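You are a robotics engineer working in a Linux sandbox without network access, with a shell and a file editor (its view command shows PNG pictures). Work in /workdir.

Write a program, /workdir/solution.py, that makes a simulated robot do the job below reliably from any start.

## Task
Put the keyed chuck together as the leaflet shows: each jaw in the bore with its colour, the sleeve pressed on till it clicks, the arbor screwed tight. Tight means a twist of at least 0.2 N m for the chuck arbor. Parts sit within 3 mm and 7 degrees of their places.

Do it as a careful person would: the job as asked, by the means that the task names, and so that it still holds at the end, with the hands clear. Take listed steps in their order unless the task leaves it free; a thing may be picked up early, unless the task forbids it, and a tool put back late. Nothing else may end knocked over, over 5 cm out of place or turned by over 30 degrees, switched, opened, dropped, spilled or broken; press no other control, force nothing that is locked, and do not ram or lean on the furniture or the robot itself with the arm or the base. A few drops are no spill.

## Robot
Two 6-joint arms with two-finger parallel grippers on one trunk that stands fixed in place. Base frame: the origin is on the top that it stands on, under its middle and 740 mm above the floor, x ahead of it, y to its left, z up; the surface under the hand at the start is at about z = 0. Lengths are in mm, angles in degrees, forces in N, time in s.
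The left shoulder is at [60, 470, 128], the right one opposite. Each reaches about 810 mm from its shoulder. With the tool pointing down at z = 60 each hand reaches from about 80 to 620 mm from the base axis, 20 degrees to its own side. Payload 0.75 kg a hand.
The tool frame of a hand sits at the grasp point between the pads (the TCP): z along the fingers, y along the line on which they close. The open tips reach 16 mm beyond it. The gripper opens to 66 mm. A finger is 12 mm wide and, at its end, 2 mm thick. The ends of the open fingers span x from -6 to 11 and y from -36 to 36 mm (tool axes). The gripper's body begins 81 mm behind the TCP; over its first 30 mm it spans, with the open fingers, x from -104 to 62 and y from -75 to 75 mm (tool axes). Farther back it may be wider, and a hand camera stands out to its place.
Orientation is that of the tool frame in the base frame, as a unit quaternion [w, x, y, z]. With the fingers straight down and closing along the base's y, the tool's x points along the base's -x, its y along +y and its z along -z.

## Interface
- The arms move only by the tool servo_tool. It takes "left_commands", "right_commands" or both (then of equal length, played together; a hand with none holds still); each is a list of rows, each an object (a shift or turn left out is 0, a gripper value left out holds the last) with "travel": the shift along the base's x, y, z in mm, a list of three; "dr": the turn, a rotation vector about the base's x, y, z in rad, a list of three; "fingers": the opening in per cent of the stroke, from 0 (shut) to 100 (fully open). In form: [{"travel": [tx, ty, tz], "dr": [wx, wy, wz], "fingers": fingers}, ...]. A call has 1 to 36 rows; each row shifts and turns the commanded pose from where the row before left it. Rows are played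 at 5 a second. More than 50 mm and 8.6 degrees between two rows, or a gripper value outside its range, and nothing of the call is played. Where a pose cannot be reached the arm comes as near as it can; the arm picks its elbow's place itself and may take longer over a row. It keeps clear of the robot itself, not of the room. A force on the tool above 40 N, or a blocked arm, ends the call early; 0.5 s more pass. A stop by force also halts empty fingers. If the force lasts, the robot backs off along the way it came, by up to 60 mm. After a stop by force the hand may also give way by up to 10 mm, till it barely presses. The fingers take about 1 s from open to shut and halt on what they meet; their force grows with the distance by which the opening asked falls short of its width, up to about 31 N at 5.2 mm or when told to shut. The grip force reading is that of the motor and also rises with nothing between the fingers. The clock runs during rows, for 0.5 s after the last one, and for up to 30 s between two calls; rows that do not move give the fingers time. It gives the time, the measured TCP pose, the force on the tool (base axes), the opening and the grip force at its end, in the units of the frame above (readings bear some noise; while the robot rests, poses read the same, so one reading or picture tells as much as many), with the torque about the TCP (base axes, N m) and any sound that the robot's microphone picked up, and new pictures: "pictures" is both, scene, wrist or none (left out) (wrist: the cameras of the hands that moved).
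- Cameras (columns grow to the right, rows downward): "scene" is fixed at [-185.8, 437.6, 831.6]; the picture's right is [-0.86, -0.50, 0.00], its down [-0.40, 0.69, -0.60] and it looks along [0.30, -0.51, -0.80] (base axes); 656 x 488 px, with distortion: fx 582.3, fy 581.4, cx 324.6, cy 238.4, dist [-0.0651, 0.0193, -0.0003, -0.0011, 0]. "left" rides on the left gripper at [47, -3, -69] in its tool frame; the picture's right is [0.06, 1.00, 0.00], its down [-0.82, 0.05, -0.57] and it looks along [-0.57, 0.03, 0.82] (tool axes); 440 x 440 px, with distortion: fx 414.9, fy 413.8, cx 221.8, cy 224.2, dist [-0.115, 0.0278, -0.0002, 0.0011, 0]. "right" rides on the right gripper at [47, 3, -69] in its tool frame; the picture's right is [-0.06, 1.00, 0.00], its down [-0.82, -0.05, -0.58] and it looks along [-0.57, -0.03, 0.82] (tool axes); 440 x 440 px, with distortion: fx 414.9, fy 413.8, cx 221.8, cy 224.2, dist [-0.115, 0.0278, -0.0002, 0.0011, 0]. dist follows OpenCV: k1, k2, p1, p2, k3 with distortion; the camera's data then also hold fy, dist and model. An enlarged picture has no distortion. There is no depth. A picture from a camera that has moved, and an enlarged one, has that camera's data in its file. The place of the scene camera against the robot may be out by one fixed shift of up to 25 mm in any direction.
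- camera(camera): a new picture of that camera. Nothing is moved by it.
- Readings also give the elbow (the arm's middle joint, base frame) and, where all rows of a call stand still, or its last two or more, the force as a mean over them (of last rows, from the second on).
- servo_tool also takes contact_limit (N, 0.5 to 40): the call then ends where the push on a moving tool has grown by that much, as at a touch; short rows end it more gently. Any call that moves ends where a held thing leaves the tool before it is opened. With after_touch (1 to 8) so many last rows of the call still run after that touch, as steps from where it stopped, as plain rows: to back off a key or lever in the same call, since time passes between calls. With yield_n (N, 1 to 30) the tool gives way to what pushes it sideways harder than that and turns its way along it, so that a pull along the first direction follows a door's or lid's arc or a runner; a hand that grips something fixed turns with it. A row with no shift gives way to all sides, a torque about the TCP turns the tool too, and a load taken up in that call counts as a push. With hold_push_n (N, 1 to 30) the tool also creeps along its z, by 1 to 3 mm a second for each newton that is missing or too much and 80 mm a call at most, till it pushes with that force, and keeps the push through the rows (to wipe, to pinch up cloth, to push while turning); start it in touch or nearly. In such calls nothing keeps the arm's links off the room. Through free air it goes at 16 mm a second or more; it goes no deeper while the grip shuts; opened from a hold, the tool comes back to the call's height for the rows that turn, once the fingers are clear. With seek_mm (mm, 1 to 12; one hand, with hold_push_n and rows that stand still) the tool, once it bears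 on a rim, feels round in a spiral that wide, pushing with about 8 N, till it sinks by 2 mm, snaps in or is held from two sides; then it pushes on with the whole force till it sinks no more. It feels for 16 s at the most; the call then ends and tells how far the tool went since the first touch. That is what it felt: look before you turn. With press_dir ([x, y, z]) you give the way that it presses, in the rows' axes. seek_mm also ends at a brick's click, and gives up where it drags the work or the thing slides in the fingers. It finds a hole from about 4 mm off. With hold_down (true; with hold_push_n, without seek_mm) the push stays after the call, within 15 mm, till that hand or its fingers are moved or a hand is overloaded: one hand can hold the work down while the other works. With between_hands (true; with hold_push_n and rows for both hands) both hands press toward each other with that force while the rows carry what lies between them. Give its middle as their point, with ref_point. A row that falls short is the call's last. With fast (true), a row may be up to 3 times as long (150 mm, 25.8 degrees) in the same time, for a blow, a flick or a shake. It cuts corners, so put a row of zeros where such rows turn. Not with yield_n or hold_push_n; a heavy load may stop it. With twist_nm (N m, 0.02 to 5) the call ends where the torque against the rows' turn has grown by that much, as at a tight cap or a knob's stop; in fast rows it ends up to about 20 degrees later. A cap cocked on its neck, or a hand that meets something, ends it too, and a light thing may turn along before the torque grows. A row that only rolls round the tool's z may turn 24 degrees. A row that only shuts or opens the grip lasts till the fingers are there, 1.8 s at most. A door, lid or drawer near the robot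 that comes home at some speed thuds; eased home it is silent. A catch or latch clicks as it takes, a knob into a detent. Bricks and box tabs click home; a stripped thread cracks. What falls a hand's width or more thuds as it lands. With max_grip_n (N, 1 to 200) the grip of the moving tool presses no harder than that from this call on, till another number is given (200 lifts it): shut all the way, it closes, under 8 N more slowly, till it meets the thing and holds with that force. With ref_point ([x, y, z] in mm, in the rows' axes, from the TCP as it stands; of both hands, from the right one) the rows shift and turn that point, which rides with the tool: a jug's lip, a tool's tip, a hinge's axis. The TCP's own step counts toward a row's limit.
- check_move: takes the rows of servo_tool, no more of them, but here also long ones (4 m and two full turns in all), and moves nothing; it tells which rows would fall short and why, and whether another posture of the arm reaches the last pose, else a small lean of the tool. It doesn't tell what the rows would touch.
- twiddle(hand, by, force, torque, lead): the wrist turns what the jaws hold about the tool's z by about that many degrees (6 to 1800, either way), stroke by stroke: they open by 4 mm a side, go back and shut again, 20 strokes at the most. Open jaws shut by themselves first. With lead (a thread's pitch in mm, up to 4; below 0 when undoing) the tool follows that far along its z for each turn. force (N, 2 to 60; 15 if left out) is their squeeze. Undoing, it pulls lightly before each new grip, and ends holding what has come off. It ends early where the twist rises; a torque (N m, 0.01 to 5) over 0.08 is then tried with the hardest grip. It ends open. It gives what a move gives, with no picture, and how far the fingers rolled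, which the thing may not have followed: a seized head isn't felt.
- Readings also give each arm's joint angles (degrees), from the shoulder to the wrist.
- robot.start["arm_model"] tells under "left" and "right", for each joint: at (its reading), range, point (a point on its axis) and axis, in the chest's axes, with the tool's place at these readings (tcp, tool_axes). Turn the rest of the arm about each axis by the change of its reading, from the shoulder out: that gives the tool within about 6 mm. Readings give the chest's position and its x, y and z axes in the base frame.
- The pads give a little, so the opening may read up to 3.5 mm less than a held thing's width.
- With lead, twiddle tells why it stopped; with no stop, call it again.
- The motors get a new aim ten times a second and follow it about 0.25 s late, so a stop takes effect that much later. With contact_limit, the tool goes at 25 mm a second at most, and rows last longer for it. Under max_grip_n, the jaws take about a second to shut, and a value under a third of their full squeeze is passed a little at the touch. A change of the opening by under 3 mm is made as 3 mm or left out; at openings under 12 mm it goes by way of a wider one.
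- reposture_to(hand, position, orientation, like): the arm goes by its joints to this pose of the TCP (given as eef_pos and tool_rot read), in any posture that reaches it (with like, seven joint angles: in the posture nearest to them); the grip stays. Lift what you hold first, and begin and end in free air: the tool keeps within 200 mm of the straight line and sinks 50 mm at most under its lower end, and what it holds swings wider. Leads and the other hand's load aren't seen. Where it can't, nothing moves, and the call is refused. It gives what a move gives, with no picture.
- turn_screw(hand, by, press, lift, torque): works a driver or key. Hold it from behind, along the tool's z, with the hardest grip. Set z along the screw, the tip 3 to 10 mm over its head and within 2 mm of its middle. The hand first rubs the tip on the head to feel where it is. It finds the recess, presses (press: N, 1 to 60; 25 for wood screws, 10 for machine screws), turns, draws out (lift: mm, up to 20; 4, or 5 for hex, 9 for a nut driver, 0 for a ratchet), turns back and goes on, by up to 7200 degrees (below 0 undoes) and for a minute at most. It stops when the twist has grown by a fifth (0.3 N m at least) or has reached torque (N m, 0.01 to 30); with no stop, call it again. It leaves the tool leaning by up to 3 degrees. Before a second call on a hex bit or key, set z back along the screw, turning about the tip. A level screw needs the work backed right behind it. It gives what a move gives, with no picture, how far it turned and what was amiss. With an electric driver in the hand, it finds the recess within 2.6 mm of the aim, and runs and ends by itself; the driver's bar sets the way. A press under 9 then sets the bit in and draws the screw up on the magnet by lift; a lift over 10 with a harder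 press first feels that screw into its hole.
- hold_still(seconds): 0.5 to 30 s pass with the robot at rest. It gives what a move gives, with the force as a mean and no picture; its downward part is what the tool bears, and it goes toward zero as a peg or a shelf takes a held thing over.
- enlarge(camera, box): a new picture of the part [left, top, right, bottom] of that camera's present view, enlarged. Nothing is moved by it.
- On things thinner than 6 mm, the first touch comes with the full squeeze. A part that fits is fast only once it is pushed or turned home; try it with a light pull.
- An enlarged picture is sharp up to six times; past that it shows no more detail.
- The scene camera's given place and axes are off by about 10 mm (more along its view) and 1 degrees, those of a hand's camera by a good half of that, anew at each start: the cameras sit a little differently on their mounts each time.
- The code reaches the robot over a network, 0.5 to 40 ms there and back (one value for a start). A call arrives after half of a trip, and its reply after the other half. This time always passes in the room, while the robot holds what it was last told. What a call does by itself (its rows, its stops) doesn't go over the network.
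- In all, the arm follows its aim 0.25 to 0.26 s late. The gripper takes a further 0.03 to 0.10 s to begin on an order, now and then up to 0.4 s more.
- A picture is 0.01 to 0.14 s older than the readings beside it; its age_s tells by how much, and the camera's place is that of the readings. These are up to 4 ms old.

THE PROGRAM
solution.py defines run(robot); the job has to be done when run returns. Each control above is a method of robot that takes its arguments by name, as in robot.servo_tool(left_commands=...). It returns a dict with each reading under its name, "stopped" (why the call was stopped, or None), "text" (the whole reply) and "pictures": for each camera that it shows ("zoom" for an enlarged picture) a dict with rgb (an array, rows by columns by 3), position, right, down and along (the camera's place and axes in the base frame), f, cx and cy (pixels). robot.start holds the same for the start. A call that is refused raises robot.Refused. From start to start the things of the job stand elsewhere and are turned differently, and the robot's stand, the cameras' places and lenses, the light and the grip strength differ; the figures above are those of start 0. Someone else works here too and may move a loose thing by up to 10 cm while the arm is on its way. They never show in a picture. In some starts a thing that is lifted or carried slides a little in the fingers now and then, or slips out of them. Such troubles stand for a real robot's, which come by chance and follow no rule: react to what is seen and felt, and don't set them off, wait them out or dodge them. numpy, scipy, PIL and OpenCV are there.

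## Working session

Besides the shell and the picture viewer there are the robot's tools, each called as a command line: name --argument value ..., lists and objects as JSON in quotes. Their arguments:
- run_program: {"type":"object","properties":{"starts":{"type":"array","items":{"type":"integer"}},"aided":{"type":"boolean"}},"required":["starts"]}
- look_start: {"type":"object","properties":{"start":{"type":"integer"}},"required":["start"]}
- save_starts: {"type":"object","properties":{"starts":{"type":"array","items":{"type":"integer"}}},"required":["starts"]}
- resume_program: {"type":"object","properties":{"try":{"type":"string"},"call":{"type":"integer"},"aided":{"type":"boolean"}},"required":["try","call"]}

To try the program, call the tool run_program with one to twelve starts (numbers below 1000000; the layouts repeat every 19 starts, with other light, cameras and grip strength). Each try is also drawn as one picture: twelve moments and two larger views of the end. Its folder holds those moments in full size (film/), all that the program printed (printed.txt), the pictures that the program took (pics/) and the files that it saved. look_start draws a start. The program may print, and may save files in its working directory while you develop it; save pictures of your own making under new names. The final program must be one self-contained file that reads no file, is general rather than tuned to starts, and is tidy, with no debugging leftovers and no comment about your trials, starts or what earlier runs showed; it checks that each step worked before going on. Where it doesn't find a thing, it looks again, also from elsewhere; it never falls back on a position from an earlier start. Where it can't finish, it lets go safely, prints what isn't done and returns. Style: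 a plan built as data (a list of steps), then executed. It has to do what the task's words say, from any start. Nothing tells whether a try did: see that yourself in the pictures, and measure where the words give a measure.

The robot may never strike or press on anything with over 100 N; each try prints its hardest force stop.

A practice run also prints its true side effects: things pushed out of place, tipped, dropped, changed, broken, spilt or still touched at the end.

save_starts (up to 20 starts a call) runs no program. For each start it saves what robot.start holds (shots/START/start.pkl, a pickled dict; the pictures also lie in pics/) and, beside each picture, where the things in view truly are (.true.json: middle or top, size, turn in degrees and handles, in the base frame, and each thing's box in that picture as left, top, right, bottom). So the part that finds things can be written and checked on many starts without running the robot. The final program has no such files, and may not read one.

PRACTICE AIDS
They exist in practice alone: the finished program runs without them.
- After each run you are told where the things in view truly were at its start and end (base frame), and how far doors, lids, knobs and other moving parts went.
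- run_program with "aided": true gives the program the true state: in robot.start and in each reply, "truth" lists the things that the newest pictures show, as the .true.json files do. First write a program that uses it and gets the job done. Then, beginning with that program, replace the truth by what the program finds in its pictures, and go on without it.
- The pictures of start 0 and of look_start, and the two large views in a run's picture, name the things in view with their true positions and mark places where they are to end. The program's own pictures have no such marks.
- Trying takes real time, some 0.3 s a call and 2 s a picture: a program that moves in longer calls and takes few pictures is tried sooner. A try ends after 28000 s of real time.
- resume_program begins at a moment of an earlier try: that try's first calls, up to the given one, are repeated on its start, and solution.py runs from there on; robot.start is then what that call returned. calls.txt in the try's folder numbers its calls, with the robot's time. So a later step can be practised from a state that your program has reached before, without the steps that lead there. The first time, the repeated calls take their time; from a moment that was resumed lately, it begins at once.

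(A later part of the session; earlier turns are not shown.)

```bash
cd /workdir; ls; wc -l src/*.py
```

```text
__pycache__
an1.py
an10.py
an11.py
an12.py
an13.py
an14.py
an15.py
an16.py
an17.py
an18.py
an19.py
an2.py
an20.py
an21.py
an22.py
an23.py
an24.py
an24b.py
an25.py
an25b.py
an26.py
an27.py
an28.py
an29.py
an3.py
an30.py
an31.py
an32.py
an33.py
an34.py
an35.py
an36.py
an37.py
an38.py
an39.py
an4.py
an40.py
an41.py
an42.py
an43.py
an44.py
an45.py
an46.py
an47.py
an48.py
an49.py
an5.py
an50.py
an51.py
an52.py
an53.py
an54.py
an55.py
an56.py
an57.py
an58.py
an59.py
an6.py
an60.py
an61.py
an62.py
an63.py
an64.py
an65.py
an66.py
an67.py
an68.py
an69.py
an7.py
an70.py
an71.py
an72.py
an73.py
an74.py
an75.py
an76.py
an77.py
an78.py
an8.py
an9.py
bench.py
bench0.py
bench2.py
build.py
dev.py
devrun.py
drops.py
e1.py
e2.py
ed.py
full.py
geo1.py
geo2.py
geo3.py
geo4.py
geo5.py
geo6.py
held.py
lib.py
mont.py
n
nutdata.py
o
off.py
pics
plan19.py
pp
rescan.py
runs
s
sends.py
shots
show.py
solution.py
src
start0
survey.py
t.py
t2.py
t3.py
tmp
tools.py
    93 src/a_base.py
   244 src/b_shapes.py
   284 src/c_vision.py
   163 src/d_model.py
   137 src/e_find.py
   218 src/f_hand.py
   473 src/g_world.py
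   727 src/h_job.py
  2339 total
```

```bash
cd /workdir; cat src/e_find.py
```

```text
# ---------------------------------------------------------------- finding things in pictures


def quality(match):
    return match.share * (.55 + .45 * match.paint)


def find_fingers(pictures, mount, width):
    """The camera's pose in the frame of the grip, from pictures that all show the same empty fingers."""
    view = View({**pictures[0], 'rgb': np.max([picture['rgb'] for picture in pictures], 0)}, mount)
    fingers = fingers_shape(width)
    pose = view.slide(fingers, np.eye(4), 110, scales=np.arange(.7, 1.35, .012))
    match = fit([view], fingers, shift(pose[:3, 3]), (.7, 8), reaches=(8, 6, 4, 3, 2, 2), slop=(.001, .001))
    return inv(match.pose) @ mount, match.share


def find_body(view, covers=lambda pose: ()):
    """The chuck body, from any two of the coloured marks on its stand and collar."""
    marks = [(colour, apply(turn(Z, azimuth), radius * X), view.at_height(blob, z) - z * Z)
             for colour, azimuth in BORES.items() for radius, z in ((DOT_RADIUS, STAND_TOP), (22.4, COLLAR))
             for blob in view.blobs(colour, 15, 2500)]
    guesses = []
    for (one, a, seen_a), (other, b, seen_b) in itertools.combinations(marks, 2):
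        if one != other and abs(norm(seen_a - seen_b) / norm(a - b) - 1) < .17:
            middle = (seen_a + seen_b) / 2
            middle += (middle + 30 * Z - view.pose[:3, 3]) * (norm(a - b) / norm(seen_a - seen_b) - 1)
            pose = shift(middle) @ turn(Z, heading(seen_b - seen_a) - heading(b - a)) @ shift(-(a + b) / 2)
            guesses.append(fit([view], BODY, pose, (5, 12), covers(pose), (8, 5)))
    guesses = [fit([view], BODY, guess.pose, (5, 12), covers(guess.pose), (10, 7, 5, 3, 2, 2))
               for guess in sorted(guesses, key=quality)[-3:]]
    return max(guesses, key=quality, default=None)


def distinct(view, edges, pose):
    """The edges' pixels and normals, with weights that count edges only once where they crowd or run along a finger."""
    uv, normal = view.normals(edges, pose)
    crowd = np.exp(-np.sum((uv[:, None] - np.r_[uv, view.finger_edges]) ** 2, axis=2) / 12)
    return uv, normal, 1 / crowd.sum(1)


def evidence(view, shape, hold):
    """How much of a picture speaks for a part being held in this way, less how much speaks against it."""
    pose = view.grip @ hold
    edges, paint = view.outline(shape, pose), view.painted(shape, pose)
    return distinct(view, edges, pose)[2] @ (view.agreement(edges, pose) - .3) + (paint - .6).sum() / 4 if len(edges) else 0


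def fit_hold(view, shape, hold, guess=None, spread=((1.5, 4, 1.5), (1.5, 1, 1))):
    match = fit([view], shape, view.grip @ hold, spread, reaches=(6, 4, 3, 2), axes=view.grip[:3, :3], slop=(.01, .05),
                guess=None if guess is None else view.grip @ guess)
    return inv(view.grip) @ match.pose


def find_hold(view, shape, hold, site):
    """The likeliest pose of a held part that may have slid, or pivoted about its site, between the flat pads."""
    slides, guesses = lattice(np.arange(-14, 14.1, .7), [0], np.arange(-4, 4.)), []
    for pitch, depth in lattice(range(-36, 37, 4), (-4, 4, 12, 20)):
        trial = shift(0, 0, depth) @ turn(Y, pitch, apply(hold, site)) @ hold
        edges = view.outline(shape, view.grip @ trial)
        if len(edges):
            _, normal, weights = distinct(view, edges, view.grip @ trial)
            uv = view.project(apply(view.grip, apply(trial, edges[:, :3]) + slides[:, None]))
            u, v = np.int32(np.clip(uv + .5, 0, view.size - 1)).T
            score = weights @ (view.facing[direction_bins(normal)[:, None], v, u] - .12)
            guesses.append((score.max(), shift(slides[score.argmax()]) @ trial))
    guesses.sort(key=lambda guess: -guess[0])
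    holds = [fit_hold(view, shape, guess, spread=((.3, 6, .3), (3, .5, 3))) for _, guess in guesses[:12]]
    return fit_hold(view, shape, max([hold, *holds], key=functools.partial(evidence, view, shape)))


def split_turn(views, ring, covers):
    """By how many degrees the slit between two closed nut halves is turned from the ring's y; 0 unless it shows clearly."""
    faces = ((24.5, 0, 1), (24.5, 0, 8), 24), ((23.5, 0, 10), (22.2, 0, 10), 6), ((21.7, 0, 9), (19.7, 0, 1), 24)
    profile, twists, marks = np.vstack([np.linspace(*face) for face in faces]), np.arange(-22, 22.1, .25), 0
    covers = [*covers, *((HALF, ring @ turn(Z, yaw)) for yaw in (0, 90, 180, 270))]
    for view, side in itertools.product(views, (90, -90)):
        points = np.array([apply(ring @ turn(Z, side + twist), profile) for twist in twists])
        uv, shown = view.project(points), view.shows(points.reshape(-1, 3), covers).reshape(points.shape[:2])
        across, along = unit(np.gradient(uv, axis=0)), np.gradient(uv, axis=1)
        length = np.minimum(np.abs(across[..., 0] * along[..., 1] - across[..., 1] * along[..., 0]), 1.3)
        tone = ndimage.uniform_filter1d(sample(view.tone, uv), 3, axis=1)
        bend = ramp(norm(ndimage.gaussian_filter1d(tone, 2, axis=0, order=2), axis=2), .003, .02)
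        marks += (bend * length * ndimage.minimum_filter(shown, (13, 3))).sum(1)
    marks = ndimage.gaussian_filter1d(marks, 8)
    best = twists[marks.argmax()]
    return best if abs(best) < 18 and marks.max() > 1.4 * marks[np.abs(twists - best) > 10].max() else 0


def find_flat(views, shape, box, covers, yaws=range(0, 360, 3)):
    """A large thing that stands flat on the table."""
    poses = sum(Chart(views, box, 2 + shape.reach / 200).peaks(shape, [[turn(Z, yaw) for yaw in yaws[k::4]] for k in range(4)], 3, 3), [])
    return max((fit(views, shape, pose, ((1, 1, 3), 5), covers, slop=(.7, 3)) for pose in poses), key=quality)


def resting(shape, up, floor=0):
    """The pose in which the shape's own direction `up` points up and its lowest point is on the floor."""
    pose = align(unit(np.array(up, float)), Z)
    return shift(0, 0, floor - apply(pose, shape.points)[:, 2].min()) @ pose


def leaning(tilt, azimuth=0):
    return apply(turn(Z, azimuth) @ turn(Y, tilt), Z)


def ways_to_lie(shape, ways, step):
    """All poses to be searched: each (up, floor) at each turn about the vertical."""
    return [[turn(Z, yaw) @ pose for yaw in range(0, 1 if shape.round and abs(pose[2, 2]) > .999 else 360, step)]
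            for pose in (resting(shape, up, floor) for up, floor in ways)]


def find_part(chart, shape, groups, covers, merit, places, each, allowed=True):
    """Matches for a part at different places, the best first."""
    matches = []
    for guesses in chart.peaks(shape, groups, places, each, allowed):
        middle = apply(guesses[0], shape.middle)
        around = middle + lattice(*[(-14, 14)] * 2, [0])
        views = sorted(chart.views, key=lambda view: norm(view.pose[:3, 3] - middle) - 50 * view.shows(around, []).sum())[:4]
        rough = sorted((fit(views, shape, pose, (12, 5), covers, (5, 3)) for pose in guesses), key=merit, reverse=True)
        matches.append(max((fit(views, shape, match.pose, (12, 5), covers, (4, 3, 2, 2)) for match in rough[:1 + each // 3]), key=merit))
    return sorted(matches, key=merit, reverse=True)


def rests(kind, floors):
    """The ways in which a kind of part comes to rest, as (up, floor)."""
    level, propped = {
        'jaw': ((0, 78, 90, 102), [(leaning(tilt), 0) for tilt in (64, 116)]),
        'half': ((0, 90, 180, 270), [(leaning(tilt, azimuth), 0) for tilt in (20, 38, 160) for azimuth in range(0, 360, 60)]),
        'sleeve': ((0, 90, 180), [(leaning(16), 0)]),
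        'ring': ((0, 18), [(Z, 17)]),
        'arbor': ((0, 30, 60, 79, 90, 104), []),
    }[kind]
    return [(leaning(tilt), floor) for tilt in level for floor in floors] + propped


FLOORS = (0, 9, 20)
```

```bash
cd /workdir; cat src/g_world.py
```

```text
# ---------------------------------------------------------------- the parts, their grasps and their ways into the chuck

Grasp = collections.namedtuple('Grasp', 'pose site width cost final')


def grasps_at(sites, width, depths, final=True, extra=0, best=8, aside=2.5, step=7.5):
    """Grasps about sites whose y is the line of closing, at all pitches, with the site at several spots on the pads.

    At a pitch of 35, the camera looks down the site's z. Only a `final` grasp will do for fitting the part.
    """
    return [Grasp(site @ turn(Y, pitch) @ DOWN @ shift(-x, 0, -depth), site[:3, 3], width,
                  extra + final * min(abs(pitch - best) / 30, 2) ** 2 + abs(x) / 4 + (depth - depths[0]) / 2, final)
            for site in sites for pitch in np.arange(180, -180, -step) for depth in depths for x in sorted({0, -aside, aside})]


def jaw_grasps():
    grasps = grasps_at([shift(0, 0, 48)], 9, (10, 13.5)) + grasps_at([shift(0, 0, 46)], 9, (14.5,), extra=5, aside=3.5)
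    slants = [angle(grasp.pose[:3, :3] @ (-.51, 0, .86), -Z) for grasp in grasps]
    grasps = [grasp._replace(cost=grasp.cost + 3 * ramp(slant, 22, 4) + 2 * (slant > 48)) for grasp, slant in zip(grasps, slants)]
    askew = [shift(0, 0, z) @ turn(X, skew) for z in (14, 30, 46) for skew in (-20, 0, 20)]
    return grasps + grasps_at(askew, 10, (14,), False, 4, aside=3.5, step=15)


def overhang(grip):
    """How far the fingers stand out beyond the end faces of a nut half, with the grip at this pose in the half's frame."""
    pads = np.vstack([finger_corners(48, depth, side)[::2] for depth in (0, 5, 10) for side in (1, -1)])
    return -apply(grip, pads)[:, 0].min()


def half_grasps():
    def wall(roll):
        return [turn(Z, at) @ shift(22.7, 0, 6.5) @ turn(Y, 7 + roll) @ turn(Z, flip) for at in range(-75, 76, 15) for flip in (-90, 90)]

    across = [shift(3, 0, 6) @ turn(Z, flip) for flip in (0, 180)]
    askew = [shift(1.2, 0, 6) @ turn(Z, flip + skew) for flip in (0, 180) for skew in (-6, 6)]
    faces = [turn(Z, at) @ shift(22.7, 0, 5) @ turn(X, flip) for at in (-76, 76) for flip in (-90, 90)]
    final = grasps_at(across, 49, (12, 13.5), aside=2) + grasps_at(askew, 49, (12.5,), extra=3)
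    return ([grasp._replace(cost=grasp.cost + 3 * ramp(overhang(grasp.pose), 3.5, 9)) for grasp in final] + grasps_at(faces, 10, (12, 14), False, 3)
            + grasps_at(wall(0), 3.8, (13,), False, 1.5, step=10) + grasps_at(wall(-15) + wall(15), 4.2, (13,), False, 5, step=12))


def arbor_grasps():
    faces = [shift(9.5, 0, 22) @ turn(Y, 90) @ turn(Z, flip) for flip in (-90, 90)]
    shank = [grasp for grasp in grasps_at([shift(0, 0, 42), shift(0, 0, 48)], 12, (11, 13.5), False, 2, aside=0, step=12)
             if ARBOR.distance(apply(grasp.pose, hand_points(20)[0])).min() > 3]
    return grasps_at([shift(0, 0, 22)], 26, (8, 11, 13.5), best=35) + shank + grasps_at(faces, 16, (13.5,), False, 3, step=180)


class Part:
    """A loose part. `seats` are its places in the body's frame; `way` gives its offsets from a seat, far to near.

    It is aimed to within `play`, pushed in with `push`, and may stop `short` of the way's end.
    """

    def __init__(self, name, kind, shape, grasps, seats, way, play, push, short=2, force=200, side='left'):
        self.name, self.kind, self.shape, self.grasps, self.seats, self.way = name, kind, shape, grasps, seats, way
        self.play, self.push, self.short, self.force, self.side = play, push, short, force, side
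        self.pose, self.seat, self.on_body, self.fast = None, None, None, False
        self.leads, self.last_y = [], 245 * SIDES[side]
        self.spins = np.array([turn(Z, spin) for spin in (range(0, 360, 10) if shape.round else [0])])

    def middle(self):
        return apply(self.pose, self.shape.middle)

    def astray(self):
        """How far the part is from its seat, in mm and degrees."""
        off = inv(self.seat) @ self.on_body
        return norm(apply(off, self.shape.middle) - self.shape.middle), angle(off[:3, 2], Z) if self.shape.round else gap(off, np.eye(4))[1]


def nut_seats(yaw):
    return [shift(0, 0, COLLAR) @ turn(Z, yaw + side) for side in (0, 180)]


def make_parts():
    parts = []
    for colour, azimuth in BORES.items():
        seat = turn(Z, azimuth) @ shift(BORE_RADIUS, 0, COLLAR) @ turn(Y, BORE_LEAN) @ shift(0, 0, -33)
        parts.append(Part(colour + ' jaw', 'jaw', jaw_shape(colour), jaw_grasps(), [seat],
                          [shift(6, 0, 49), shift(.6, 0, 37), shift(0, 0, 16)], 1, 5, short=4))
    for name in ('first nut half', 'second nut half'):
        parts.append(Part(name, 'half', HALF, half_grasps(), nut_seats(0),
                          [shift(17, 0, 25), shift(14, 0, 2.5), shift(.6, 0, 1.5)], .9, 5, force=12))
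    parts.append(Part('sleeve', 'sleeve', SLEEVE, grasps_at([shift(0, 0, 26)], 55, (9,), best=22), [shift(0, 0, FLANGE + .5)],
                      [shift(0, 0, 49), shift(0, 0, 18.5), shift(0, 0, 5)], .7, 12, short=3, side='right'))
    parts.append(Part('back ring', 'ring', RING, grasps_at([shift(0, 0, 2.5)], 32, (13.5, 15), best=15), [shift(0, 0, SHOULDER)],
                      [shift(0, 0, 16), shift(0, 0, 6.5), shift(0, 0, 1.5)], .5, 8, side='right'))
    parts.append(Part('arbor', 'arbor', ARBOR, arbor_grasps(), [shift(0, 0, SPIGOT - 13.7)],
                      [shift(0, 0, 28), shift(0, 0, 16.5), shift(0, 0, 7.5)], .5, 6, side='right'))
    return parts


# How a part that has been let go may lie off its seat.
STRAYS = {
    'jaw': [shift(0, 0, z) for z in range(0, 31, 3)],
    'half': [shift(x, y, 0) @ turn(Z, yaw) for x, y, yaw in lattice((-1, 2, 5, 8), (-3, 0, 3), (-12, 0, 12))],
    'sleeve': [shift(0, 0, z) for z in range(0, 21, 4)],
    'ring': [shift(0, 0, z) for z in (0, 2.5, 5)],
    'arbor': [shift(0, 0, z) for z in range(0, 16, 3)],
}


def column(profile):
    top = max(z for _, z in profile)
    return Shape([], [], [Lathe([(0, 0), *profile, (0, top)])], (0, 0, top / 2), np.hypot(profile[0][0], top / 2))


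ZONE = 113


def base_zones(radius):
    return [(column([(radius, 0), (radius, 82), (60, 100)]), shift(60, 470 * side, 0)) for side in SIDES.values()]


class World:
    """What is known to stand on the table, and the zones round the arms' bases that the robot keeps its hands out of."""

    def __init__(self):
        self.parts, self.body = make_parts(), None
        post, base = column([(52, 0), (52, 42), (36, 42), (36, 120), (12, 330)]), column([(104, 0), (104, 18), (66, 18), (66, 170)])
        self.fixed = {'post': (post, np.eye(4)), 'left base': (base, shift(60, 470, 0)), 'right base': (base, shift(60, -470, 0))}
        self.zones = base_zones(ZONE)

    def part(self, name):
        return next(part for part in self.parts if part.name == name)

    def halves(self):
        return [part for part in self.parts if part.kind == 'half']

    def move_body(self, pose):
        self.body = pose
        for part in self.parts:
            if part.on_body is not None:
                part.pose = pose @ part.on_body

    def fitted(self, body):
        return [(part.shape, body @ part.on_body) for part in self.parts if part.on_body is not None]

    def things(self, *skip):
        body = [(BODY, self.body)] if self.body is not None and BODY not in skip else []
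        fixed = [thing for thing in self.fixed.values() if thing[0] not in skip]
        return [*fixed, *body, *((p.shape, p.pose) for p in self.parts if p.pose is not None and p not in skip)]

    def holders(self, part):
        """The poses in which a part stands in the holes, or on the peg, of the boards."""
        spots = {'jaw': [('left board', (x, 45, 9)) for x in (-55, 0, 55)], 'ring': [('right board', (48, -40, 17))],
                 'arbor': [('right board', (10, 45, 11))]}
        return [self.fixed[board][1] @ shift(spot) for board, spot in spots.get(part.kind, ())]

    def free_spot(self, part, y):
        """A flat place about this y, on the table or on a board, with as much room round it as can be had."""
        spots = lattice(np.arange(130, 291, 10), np.arange(max(y - 180, -380), min(y + 180, 380) + 1, 10), (0, 9))
        ground, air = rings((1, 3), (14, 3), (26, 3), (36, 3), pitch=9), rings((20, 26), (40, 26), (60, 26), (100, 190), pitch=14)
        flat = np.abs(self.clearance(spots[:, None] + ground, part) - 3).max(1) < 1
        room = self.clearance(spots[:, None] + air, part).min(1)
        return spots[(100 * flat + np.minimum(room, 17) - norm(spots - (205, y, 0), axis=1) / 15).argmax()]

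    def clearance(self, points, *skip, far=25, zones=()):
        """Each point's distance from the table and from the things on it, up to `far`."""
        flat = points.reshape(-1, 3)
        clear = np.minimum(flat[:, 2], far)
        for shape, pose in (*self.things(*skip), *zones):
            offset = flat - apply(pose, shape.middle)
            near = np.flatnonzero(np.einsum('ij,ij->i', offset, offset) < (shape.reach + far) ** 2)
            if len(near):
                clear[near] = np.minimum(clear[near], shape.distance(apply(inv(pose), flat[near])))
        return clear.reshape(points.shape[:-1])

    def room(self, poses, points, *skip, zones=()):
        """The least clearance of the points when carried to each of a stack of poses."""
        least = [self.clearance(points @ np.swapaxes(some[:, :3, :3], 1, 2) + some[:, None, :3, 3], *skip, zones=zones).min(1)
                 for some in np.array_split(poses, 1 + len(poses) // 400) if len(some)]
        return np.concatenate([np.zeros(0), *least])

    def hand_room(self, poses, width, *skip):
        """Clearance of a hand at each pose; its bulk is kept farther off than its fingers."""
        fingers, bulk = (self.room(poses, points, *skip, zones=self.zones) for points in hand_points(round(width)))
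        return np.minimum(fingers, bulk - 3)

    def load_room(self, hand, poses, width):
        """Clearance of a hand, together with what it holds, at each pose."""
        room = self.hand_room(poses, width)
        return room if hand.held is None else np.minimum(room, self.room(poses @ hand.hold, hand.held.shape.points))

    def grounded(self, part, pose):
        """The pose, laid flat if it nearly is, and raised or lowered onto what bears the part."""
        for held in self.holders(part):
            if gap(pose, held)[0] < 4 and angle(pose[:3, 2], Z) < 8:
                return shift(0, 0, held[2, 3] - pose[2, 3]) @ frame(align(pose[:3, 2], Z)[:3, :3] @ pose[:3, :3], pose[:3, 3])
        up = Z * np.sign(pose[2, 2])
        if angle(pose[:3, 2], up) < 6:
            middle = apply(pose, part.shape.middle)
            pose = shift(middle) @ align(pose[:3, 2], up) @ shift(-middle) @ pose
        rises = np.arange(-5, 5.1, .25)
        free = self.room(np.array([shift(0, 0, rise) @ pose for rise in rises]), part.shape.points, part) > -.2
        return shift(0, 0, rises[free.argmax()]) @ pose if free.any() and not free[0] else pose

    def merit(self, part, match):
        """The quality of a match, less for a pose that floats above, or sinks into, whatever could bear it."""
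        points = apply(match.pose, part.shape.points)
        clear = self.clearance(points, part)
        if part.kind in ('jaw', 'arbor') and match.pose[2, 2] > .7:
            clear = np.where(part.shape.points[:, 2] < 24, np.maximum(clear, 0), clear)
        return quality(match) * (1 - .5 * ramp(abs(clear.min()), 2.5, 8))


# ---------------------------------------------------------------- planning

NEVER = 1e6
SIDE_Y = 260


def pose_costs(world, hand, poses, widths, *skip, need=.8):
    """What it costs to have the hand at each pose with its fingers at each of the widths.

    `need` is the least room that will do, in mm for the hand and in degrees for the joints.
    """
    q = hand.joints(poses)
    margin = hand.margin(q)
    cost = np.where((margin > need) & (poses[:, 2, 2] < -.3), 6 * ramp(margin, 5, -5) + hand.misgivings(q), NEVER)
    for width in widths:
        live = np.flatnonzero(cost < NEVER)
        room = world.hand_room(poses[live], width, *skip)
        cost[live] += np.where(room > need, 16 * ramp(room, 4, -4) ** 2 + ramp(room, 12, 0), NEVER)
    return cost / len(widths)


def opening(width):
    return min(width + 13, STROKE)


def upright_frame(part, pose):
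    """The same pose of a round part, spun so that its own y lies level."""
    if not part.shape.round or abs(pose[2, 2]) > .9999:
        return pose
    return pose @ turn(Z, heading(pose[2, :2]))


def reach_costs(world, hand, part, pose, grasps, need=.4):
    """For each grasp, the cost of taking or leaving the part lying in this pose, and the best pose of the grip."""
    spun = upright_frame(part, pose) @ part.spins
    grips = (spun[None] @ np.array([grasp.pose for grasp in grasps])[:, None]).reshape(-1, 4, 4)
    widths, cost = np.repeat([grasp.width for grasp in grasps], len(spun)), np.full(len(grips), NEVER)
    for width in {part.grasps[0].width} if part.kind == 'jaw' and pose[2, 2] > .9 else set(widths):
        live = np.flatnonzero((widths == width) & (np.abs(grips[:, 2, 1]) < .75) & (grips[:, 2, 2] < -.5))
        cost[live] = pose_costs(world, hand, grips[live], (opening(width), width), part, need=need)
        live = live[cost[live] < NEVER / 9]
        cost[live] += pose_costs(world, hand, grips[live] @ shift(0, 0, -30), (opening(width),), part, need=need) / 2
    cost = (cost + 3 * (1 + grips[:, 2, 2]) + 4 * grips[:, 2, 1] ** 2).reshape(len(grasps), -1)
    return cost.min(1), grips.reshape(len(grasps), -1, 4, 4)[np.arange(len(grasps)), cost.argmin(1)]


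def free_seats(world, part):
    return [seat for seat in part.seats if not any(other.seat is not None and other is not part and other.kind == part.kind
                                                   and np.allclose(other.seat, seat) for other in world.parts)]


def seat_costs(world, hand, part, grasps, need=.3):
    """For each grasp, the cost of bringing the part into the chuck, with the best seat and spin."""
    options = [(seat, spin) for seat in free_seats(world, part) for spin in part.spins]
    holds = np.array([grasp.pose for grasp in grasps])[:, None]
    cost = np.repeat([0 if grasp.final else NEVER for grasp in grasps], len(options)).astype(float)
    width = next((grasp.width for grasp in grasps if grasp.final), 0)
    twin = world.halves() if part.kind == 'half' else []
    for offset, back, extra in ((part.way[-1], 0, 4), (part.way[-1], 25, 4), (part.way[0], 0, 0)):
        poses = (np.array([world.body @ seat @ offset @ spin for seat, spin in options])[None] @ holds).reshape(-1, 4, 4)
        live = np.flatnonzero(cost < NEVER / 9)
        cost[live] += pose_costs(world, hand, poses[live] @ shift(0, 0, -back), (width + extra,), part, *twin, need=need) / 2
    cost += 3 * (1 + poses[:, 2, 2]) + np.abs(hand.joints(poses)[:, 5]) / 150
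    cost = cost.reshape(len(grasps), -1)
    return cost.min(1), [options[k] for k in cost.argmin(1)]


def choose_nut_seats(world, hands):
    """Turns the split of the nut from its place as little as it takes for the hands to bring both halves."""
    half, options = copy.copy(world.halves()[0]), []
    grasps = [grasp for grasp in half.grasps if grasp.final and grasp.pose[2, 2] < -.75]
    for yaw in (0, 15, -15, 30, -30, 45, -45, 60, -60):
        if options and min(options)[0] < abs(yaw) / 6 + 3:
            break
        cost = abs(yaw) / 6
        for seat in nut_seats(yaw):
            half.seats = [seat]
            cost += min((seat_costs(world, hand, half, grasps)[0] + [grasp.cost for grasp in grasps]).min() + 12 * (name != half.side)
                        for name, hand in hands.items())
        options.append((cost, yaw))
    for half in world.halves():
        half.seats = nut_seats(min(options)[1])


def resting_places(world, hand, part, y, slant=0, like=()):
    """Poses in which a part can be laid down about this y, the same side up as in the poses `like`.

    With a `slant` (up to 1) they are tipped toward the way the part is held, and it is left to fall flat by itself.
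    """
    ups = {'jaw': [X], 'half': [Z, -X], 'sleeve': [Z, X], 'ring': [Z], 'arbor': [X]}[part.kind]
    ups = [unit((1 - slant) * up - slant * hand.hold[2, :3]) if slant else up
           for up in ups if all(angle(up, pose[2, :3]) < 30 for pose in like)]
    spot, taken = world.free_spot(part, y), [other.pose for other in world.parts if other.pose is not None]
    holes = [hole for hole in world.holders(part) if part.kind == 'jaw' and all(gap(hole, other)[0] > 15 for other in taken)]
    poses = sum(ways_to_lie(part.shape, [(up, 0) for up in ups], 30), [])
    return holes + [shift(spot - apply(pose, part.shape.middle) * (1, 1, 0)) @ pose for pose in poses]


def laying_grip(world, hand, wished):
    """The pose of the grip that lays its part down in a wished pose, or else right side up, or else as nearly flat as it can."""
    choices = [(rest[1, 3], slant, [rest]) for rest in wished for slant in (0, .2)]
    choices += [(SIDE_Y * hand.side, slant, [np.eye(4)]) for slant in (0, .2)]
    choices += [(SIDE_Y * hand.side, slant) for slant in (0, .25, .5, .75, 1)]
    for places in itertools.chain([wished], (resting_places(world, hand, hand.held, *choice) for choice in choices)):
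        options = [reach_costs(world, hand, hand.held, rest, [hand.grasp._replace(pose=inv(hand.hold))], -1.4) for rest in places]
        cost, grip = min(((cost[0], grips[0]) for cost, grips in options), key=lambda option: option[0], default=(NEVER, None))
        if cost < NEVER / 9:
            return grip
    raise Trouble('the %s cannot be laid down as it is held' % hand.held.name)


Move = collections.namedtuple('Move', 'cost hand grasp grip rests')


def easiest_move(world, hands, part):
    """The easiest way to take a part, to be laid down again wherever it can go; None if there is no way."""
    for need in (0, -2.5):
        moves = [Move(cost + grasp.cost, hand, grasp, grip, []) for hand in hands
                 for grasp, cost, grip in zip(part.grasps, *reach_costs(world, hand, part, part.pose, part.grasps, need))]
        move = min(moves, key=lambda move: move.cost)
        if move.cost < NEVER / 9:
            return move
    return None


def best_move(world, hands, part, need=.4):
    """How to take a part next: for the chuck at once or, where that is awkward, to be laid down at `rests` first.

    What no hand can do alone is handed over by way of a place between the arms.
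    """
    detour, grasps, moves, able = 7, part.grasps, [], []
    own = np.array([grasp.cost for grasp in grasps])
    fitting = functools.cache(lambda hand: own + seat_costs(world, hand, part, grasps)[0])
    for hand in hands:
        now, grips = reach_costs(world, hand, part, part.pose, grasps, need)
        if now.min() < NEVER / 9:
            now += 3 * (hand.side * part.middle()[1] < 0)
            k = (now + fitting(hand)).argmin()
            moves.append(Move(now[k] + fitting(hand)[k], hand, grasps[k], grips[k], None))
            able.append((hand, now + own, grips))
    for shared, (hand, now, grips) in itertools.product((False, True), able):
        if min(move.cost for move in moves) < (NEVER / 9 if shared else min(now) + min(fitting(hand)) + detour):
            continue
        takers = [hand] + [other for other in hands if shared and other is not hand]
        places = resting_places(world, hand, part, 0 if shared else SIDE_Y * hand.side)
        reach = np.hstack([[reach_costs(world, taker, part, place, grasps)[0] for place in places] for taker in takers])
        value = (reach + np.concatenate([fitting(taker) for taker in takers])).min(1)
        for _ in range(2):
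            value = np.minimum(value, (reach + np.tile(own, len(takers)) + (reach + value[:, None]).min(0)).min(1) + detour)
        total = now + reach[:, :len(grasps)] + value[:, None] + detour
        j, k = np.unravel_index(total.argmin(), total.shape)
        moves.append(Move(total[j, k], hand, grasps[k], grips[k], [places[j]]))
    moves = [move for move in moves if move.cost < NEVER / 9]
    if moves:
        return min(moves, key=lambda move: move.cost)
    return best_move(world, hands, part, -1.2) if need > 0 else easiest_move(world, hands, part)


def allowed_move(plan, world, hands, part):
    """The move that `plan` finds, with the zones round the bases widened or narrowed till the robot agrees to it."""
    world = copy.copy(world)
    for radius in (ZONE, ZONE + 5, ZONE + 10, ZONE + 15, ZONE + 22, ZONE - 7, ZONE - 15):
        world.zones = base_zones(radius)
        move = plan(world, hands.values(), part)
        if move and move.hand.may_go(move.grip, opening(move.grasp.width + 3)):
            return move
    raise Trouble('no hand can take the %s' % part.name)


def best_orbit(world, hands, centre, depth, widths, skip, sweeps, bias=np.zeros_like):
    """The hand, and its grips from first to last in the frame of `centre`, for turning something about that frame's z.

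    `sweeps` lists turns in degrees with what each costs; `bias` gives the cost of beginning at each azimuth.
    """
    azimuths, leans, options = np.arange(0, 360, 5), np.arange(-50, 51, 5), []

    def grip(azimuth, lean):
        return turn(Z, azimuth) @ turn(Y, lean) @ DOWN @ shift(0, 0, -depth)

    poses = centre @ np.array([grip(azimuth, lean) for lean, azimuth in lattice(leans, azimuths)])
    for name, hand in hands.items():
        cost = (pose_costs(world, hand, poses, widths, *skip, need=.2) + 5 * (1 + poses[:, 2, 2])
                + pose_costs(world, hand, poses @ shift(0, 0, -25), widths[:1], *skip, need=.2) / 2).reshape(len(leans), -1)
        cost[np.abs(leans) > 40] += 5
        for sweep, extra in sweeps:
            steps = np.int32(np.sign(sweep)) * np.arange(2 + int(abs(sweep) / 5 - .1))
            total = np.max([np.roll(cost, -step, 1) for step in steps], 0) + bias(azimuths) + extra + (hand.side * hand.pose[1, 3] > 370)
            i, k = np.unravel_index(total.argmin(), total.shape)
            options.append((total[i, k], name, leans[i], azimuths[k], sweep))
    cost, name, lean, azimuth, sweep = min(options)
    if cost >= NEVER / 9:
        raise Trouble('no hand can turn round the chuck')
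    return hands[name], np.array([grip(azimuth + gone, lean) for gone in np.linspace(0, sweep, 2 + int(abs(sweep) / 7.5))])


def overhead(x, y, z, lean=35):
    """A pose of the grip; with this lean, the camera looks straight down."""
    return shift(x, y, z) @ turn(Y, lean) @ DOWN


def parking(hand):
    return overhead(210, 410 * hand.side, 260, 10)


def route(world, hand, goal, width=None):
    """Joint waypoints to a pose, backed off and lifted at both ends as far as it takes to pass clear of everything."""
    width = max(hand.width, width or 0)

    def room(corners):
        """The clearance along a path, and the degrees gone."""
        path = np.vstack([np.linspace(a, b, 2 + int(np.abs(a - b).max() / 2)) for a, b in zip(corners, corners[1:])])
        poses = np.array([hand.pose_at(q) for q in path])
        allowed = hand.margin(path) > min(-1.5, hand.margin(hand.q) - .2)
        return np.where(allowed, world.load_room(hand, poses, width), -NEVER), np.r_[0, np.cumsum(np.abs(np.diff(path, axis=0)).max(1))]

    def free(corners, berth=12):
        clear, gone = room(corners)
        first, last = (end - 1 - .3 * abs(end) for end in clear[[0, -1]])
        return clear[-1] > -NEVER and (clear >= np.minimum(berth, np.minimum(first + gone / 2, last + (gone[-1] - gone) / 2))).all()

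    def near(pose):
        return np.clip(hand.joints(pose), JOINT_LOW, JOINT_HIGH)

    def backed_off(pose):
        for distance, way in itertools.product((0, 20, 40, 65), (-pose[:3, 2], Z, pose[:3, 0], -pose[:3, 0])):
            corners = [hand.joints(pose), near(shift(distance * way) @ pose)]
            if room(corners)[0][-1] > 20 and free(corners):
                return hand.pose_at(corners[1])
        return pose

    if hand.margin(hand.joints(goal)) < -1.5:
        raise Trouble('a pose is out of reach')
    inner, outer = overhead(180, 180 * hand.side, 270, 20), overhead(200, 360 * hand.side, 260, 15)
    for berth, back, via in itertools.product((12, 6), (False, True), ([], [inner], [outer], [outer, inner], [inner, outer])):
        ends = [backed_off(pose) if back else pose for pose in (hand.pose, goal)]
        for lift in (0, 15, 30, 50, 75, 105, 140):
            floor = min(pose[2, 3] for pose in ends) + lift
            lifted = [shift(0, 0, max(floor - pose[2, 3], lift / 3)) @ pose for pose in ends if lift]
            corners = [*map(near, ends[:back] + lifted[:1] + via + lifted[1:] + ends[1:1 + back]), hand.joints(goal)]
            if free([hand.q, *corners], berth):
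                return corners
    hand.balks.append(hand.joints(goal))
    raise Trouble('no free way for the %s arm' % hand.name)


def viewpoint(world, hand, target, distance, tilt, unlike=(), skip=()):
    """A free pose of the grip that shows the target from about this tilt, and from another side than `unlike`."""
    cameras = np.array([shift(target) @ turn(Z, azimuth) @ turn(Y, lean) @ turn(Z, roll - azimuth - 90) @ DOWN @ shift(0, 0, -distance)
                        for lean in (0, 12, 24, 36, 48) for azimuth in range(0, 360 if lean else 1, 30) for roll in range(0, 360, 30)])
    poses = cameras @ inv(hand.eye)
    q = hand.joints(poses)
    cost = (np.abs(np.degrees(np.arccos(np.clip(-cameras[:, 2, 2], -1, 1))) - tilt) / 8 + np.abs(q - hand.q).max(1) / 45
            + 2 * (1 + poses[:, 2, 2]) + NEVER * (hand.margin(q) < 2) + 2 * ramp(q[:, 2], 70, 40) + hand.misgivings(q))
    for view in unlike:
        cost += 8 * ramp(norm(cameras[:, :3, 2] - unit(target - view.pose[:3, 3]), axis=1), .6, 0)
    around = target + lattice(*[(-8, 8)] * 2, [4])
    best, options = np.argsort(cost)[:min(np.sum(cost < NEVER), 300)], []
    for k, clear in zip(best, world.hand_room(poses[best], STROKE)):
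        if clear > 14 and len(options) < 50:
            hidden = sum(shape.hides(apply(inv(pose), around), apply(inv(pose), cameras[k, :3, 3])).sum()
                         for shape, pose in world.things(*skip))
            options.append((cost[k] + hidden + 2 * ramp(clear, 22, 14), k))
    if not options:
        raise Trouble('no place from which the %s hand can look' % hand.name)
    return poses[min(options)[1]]
```

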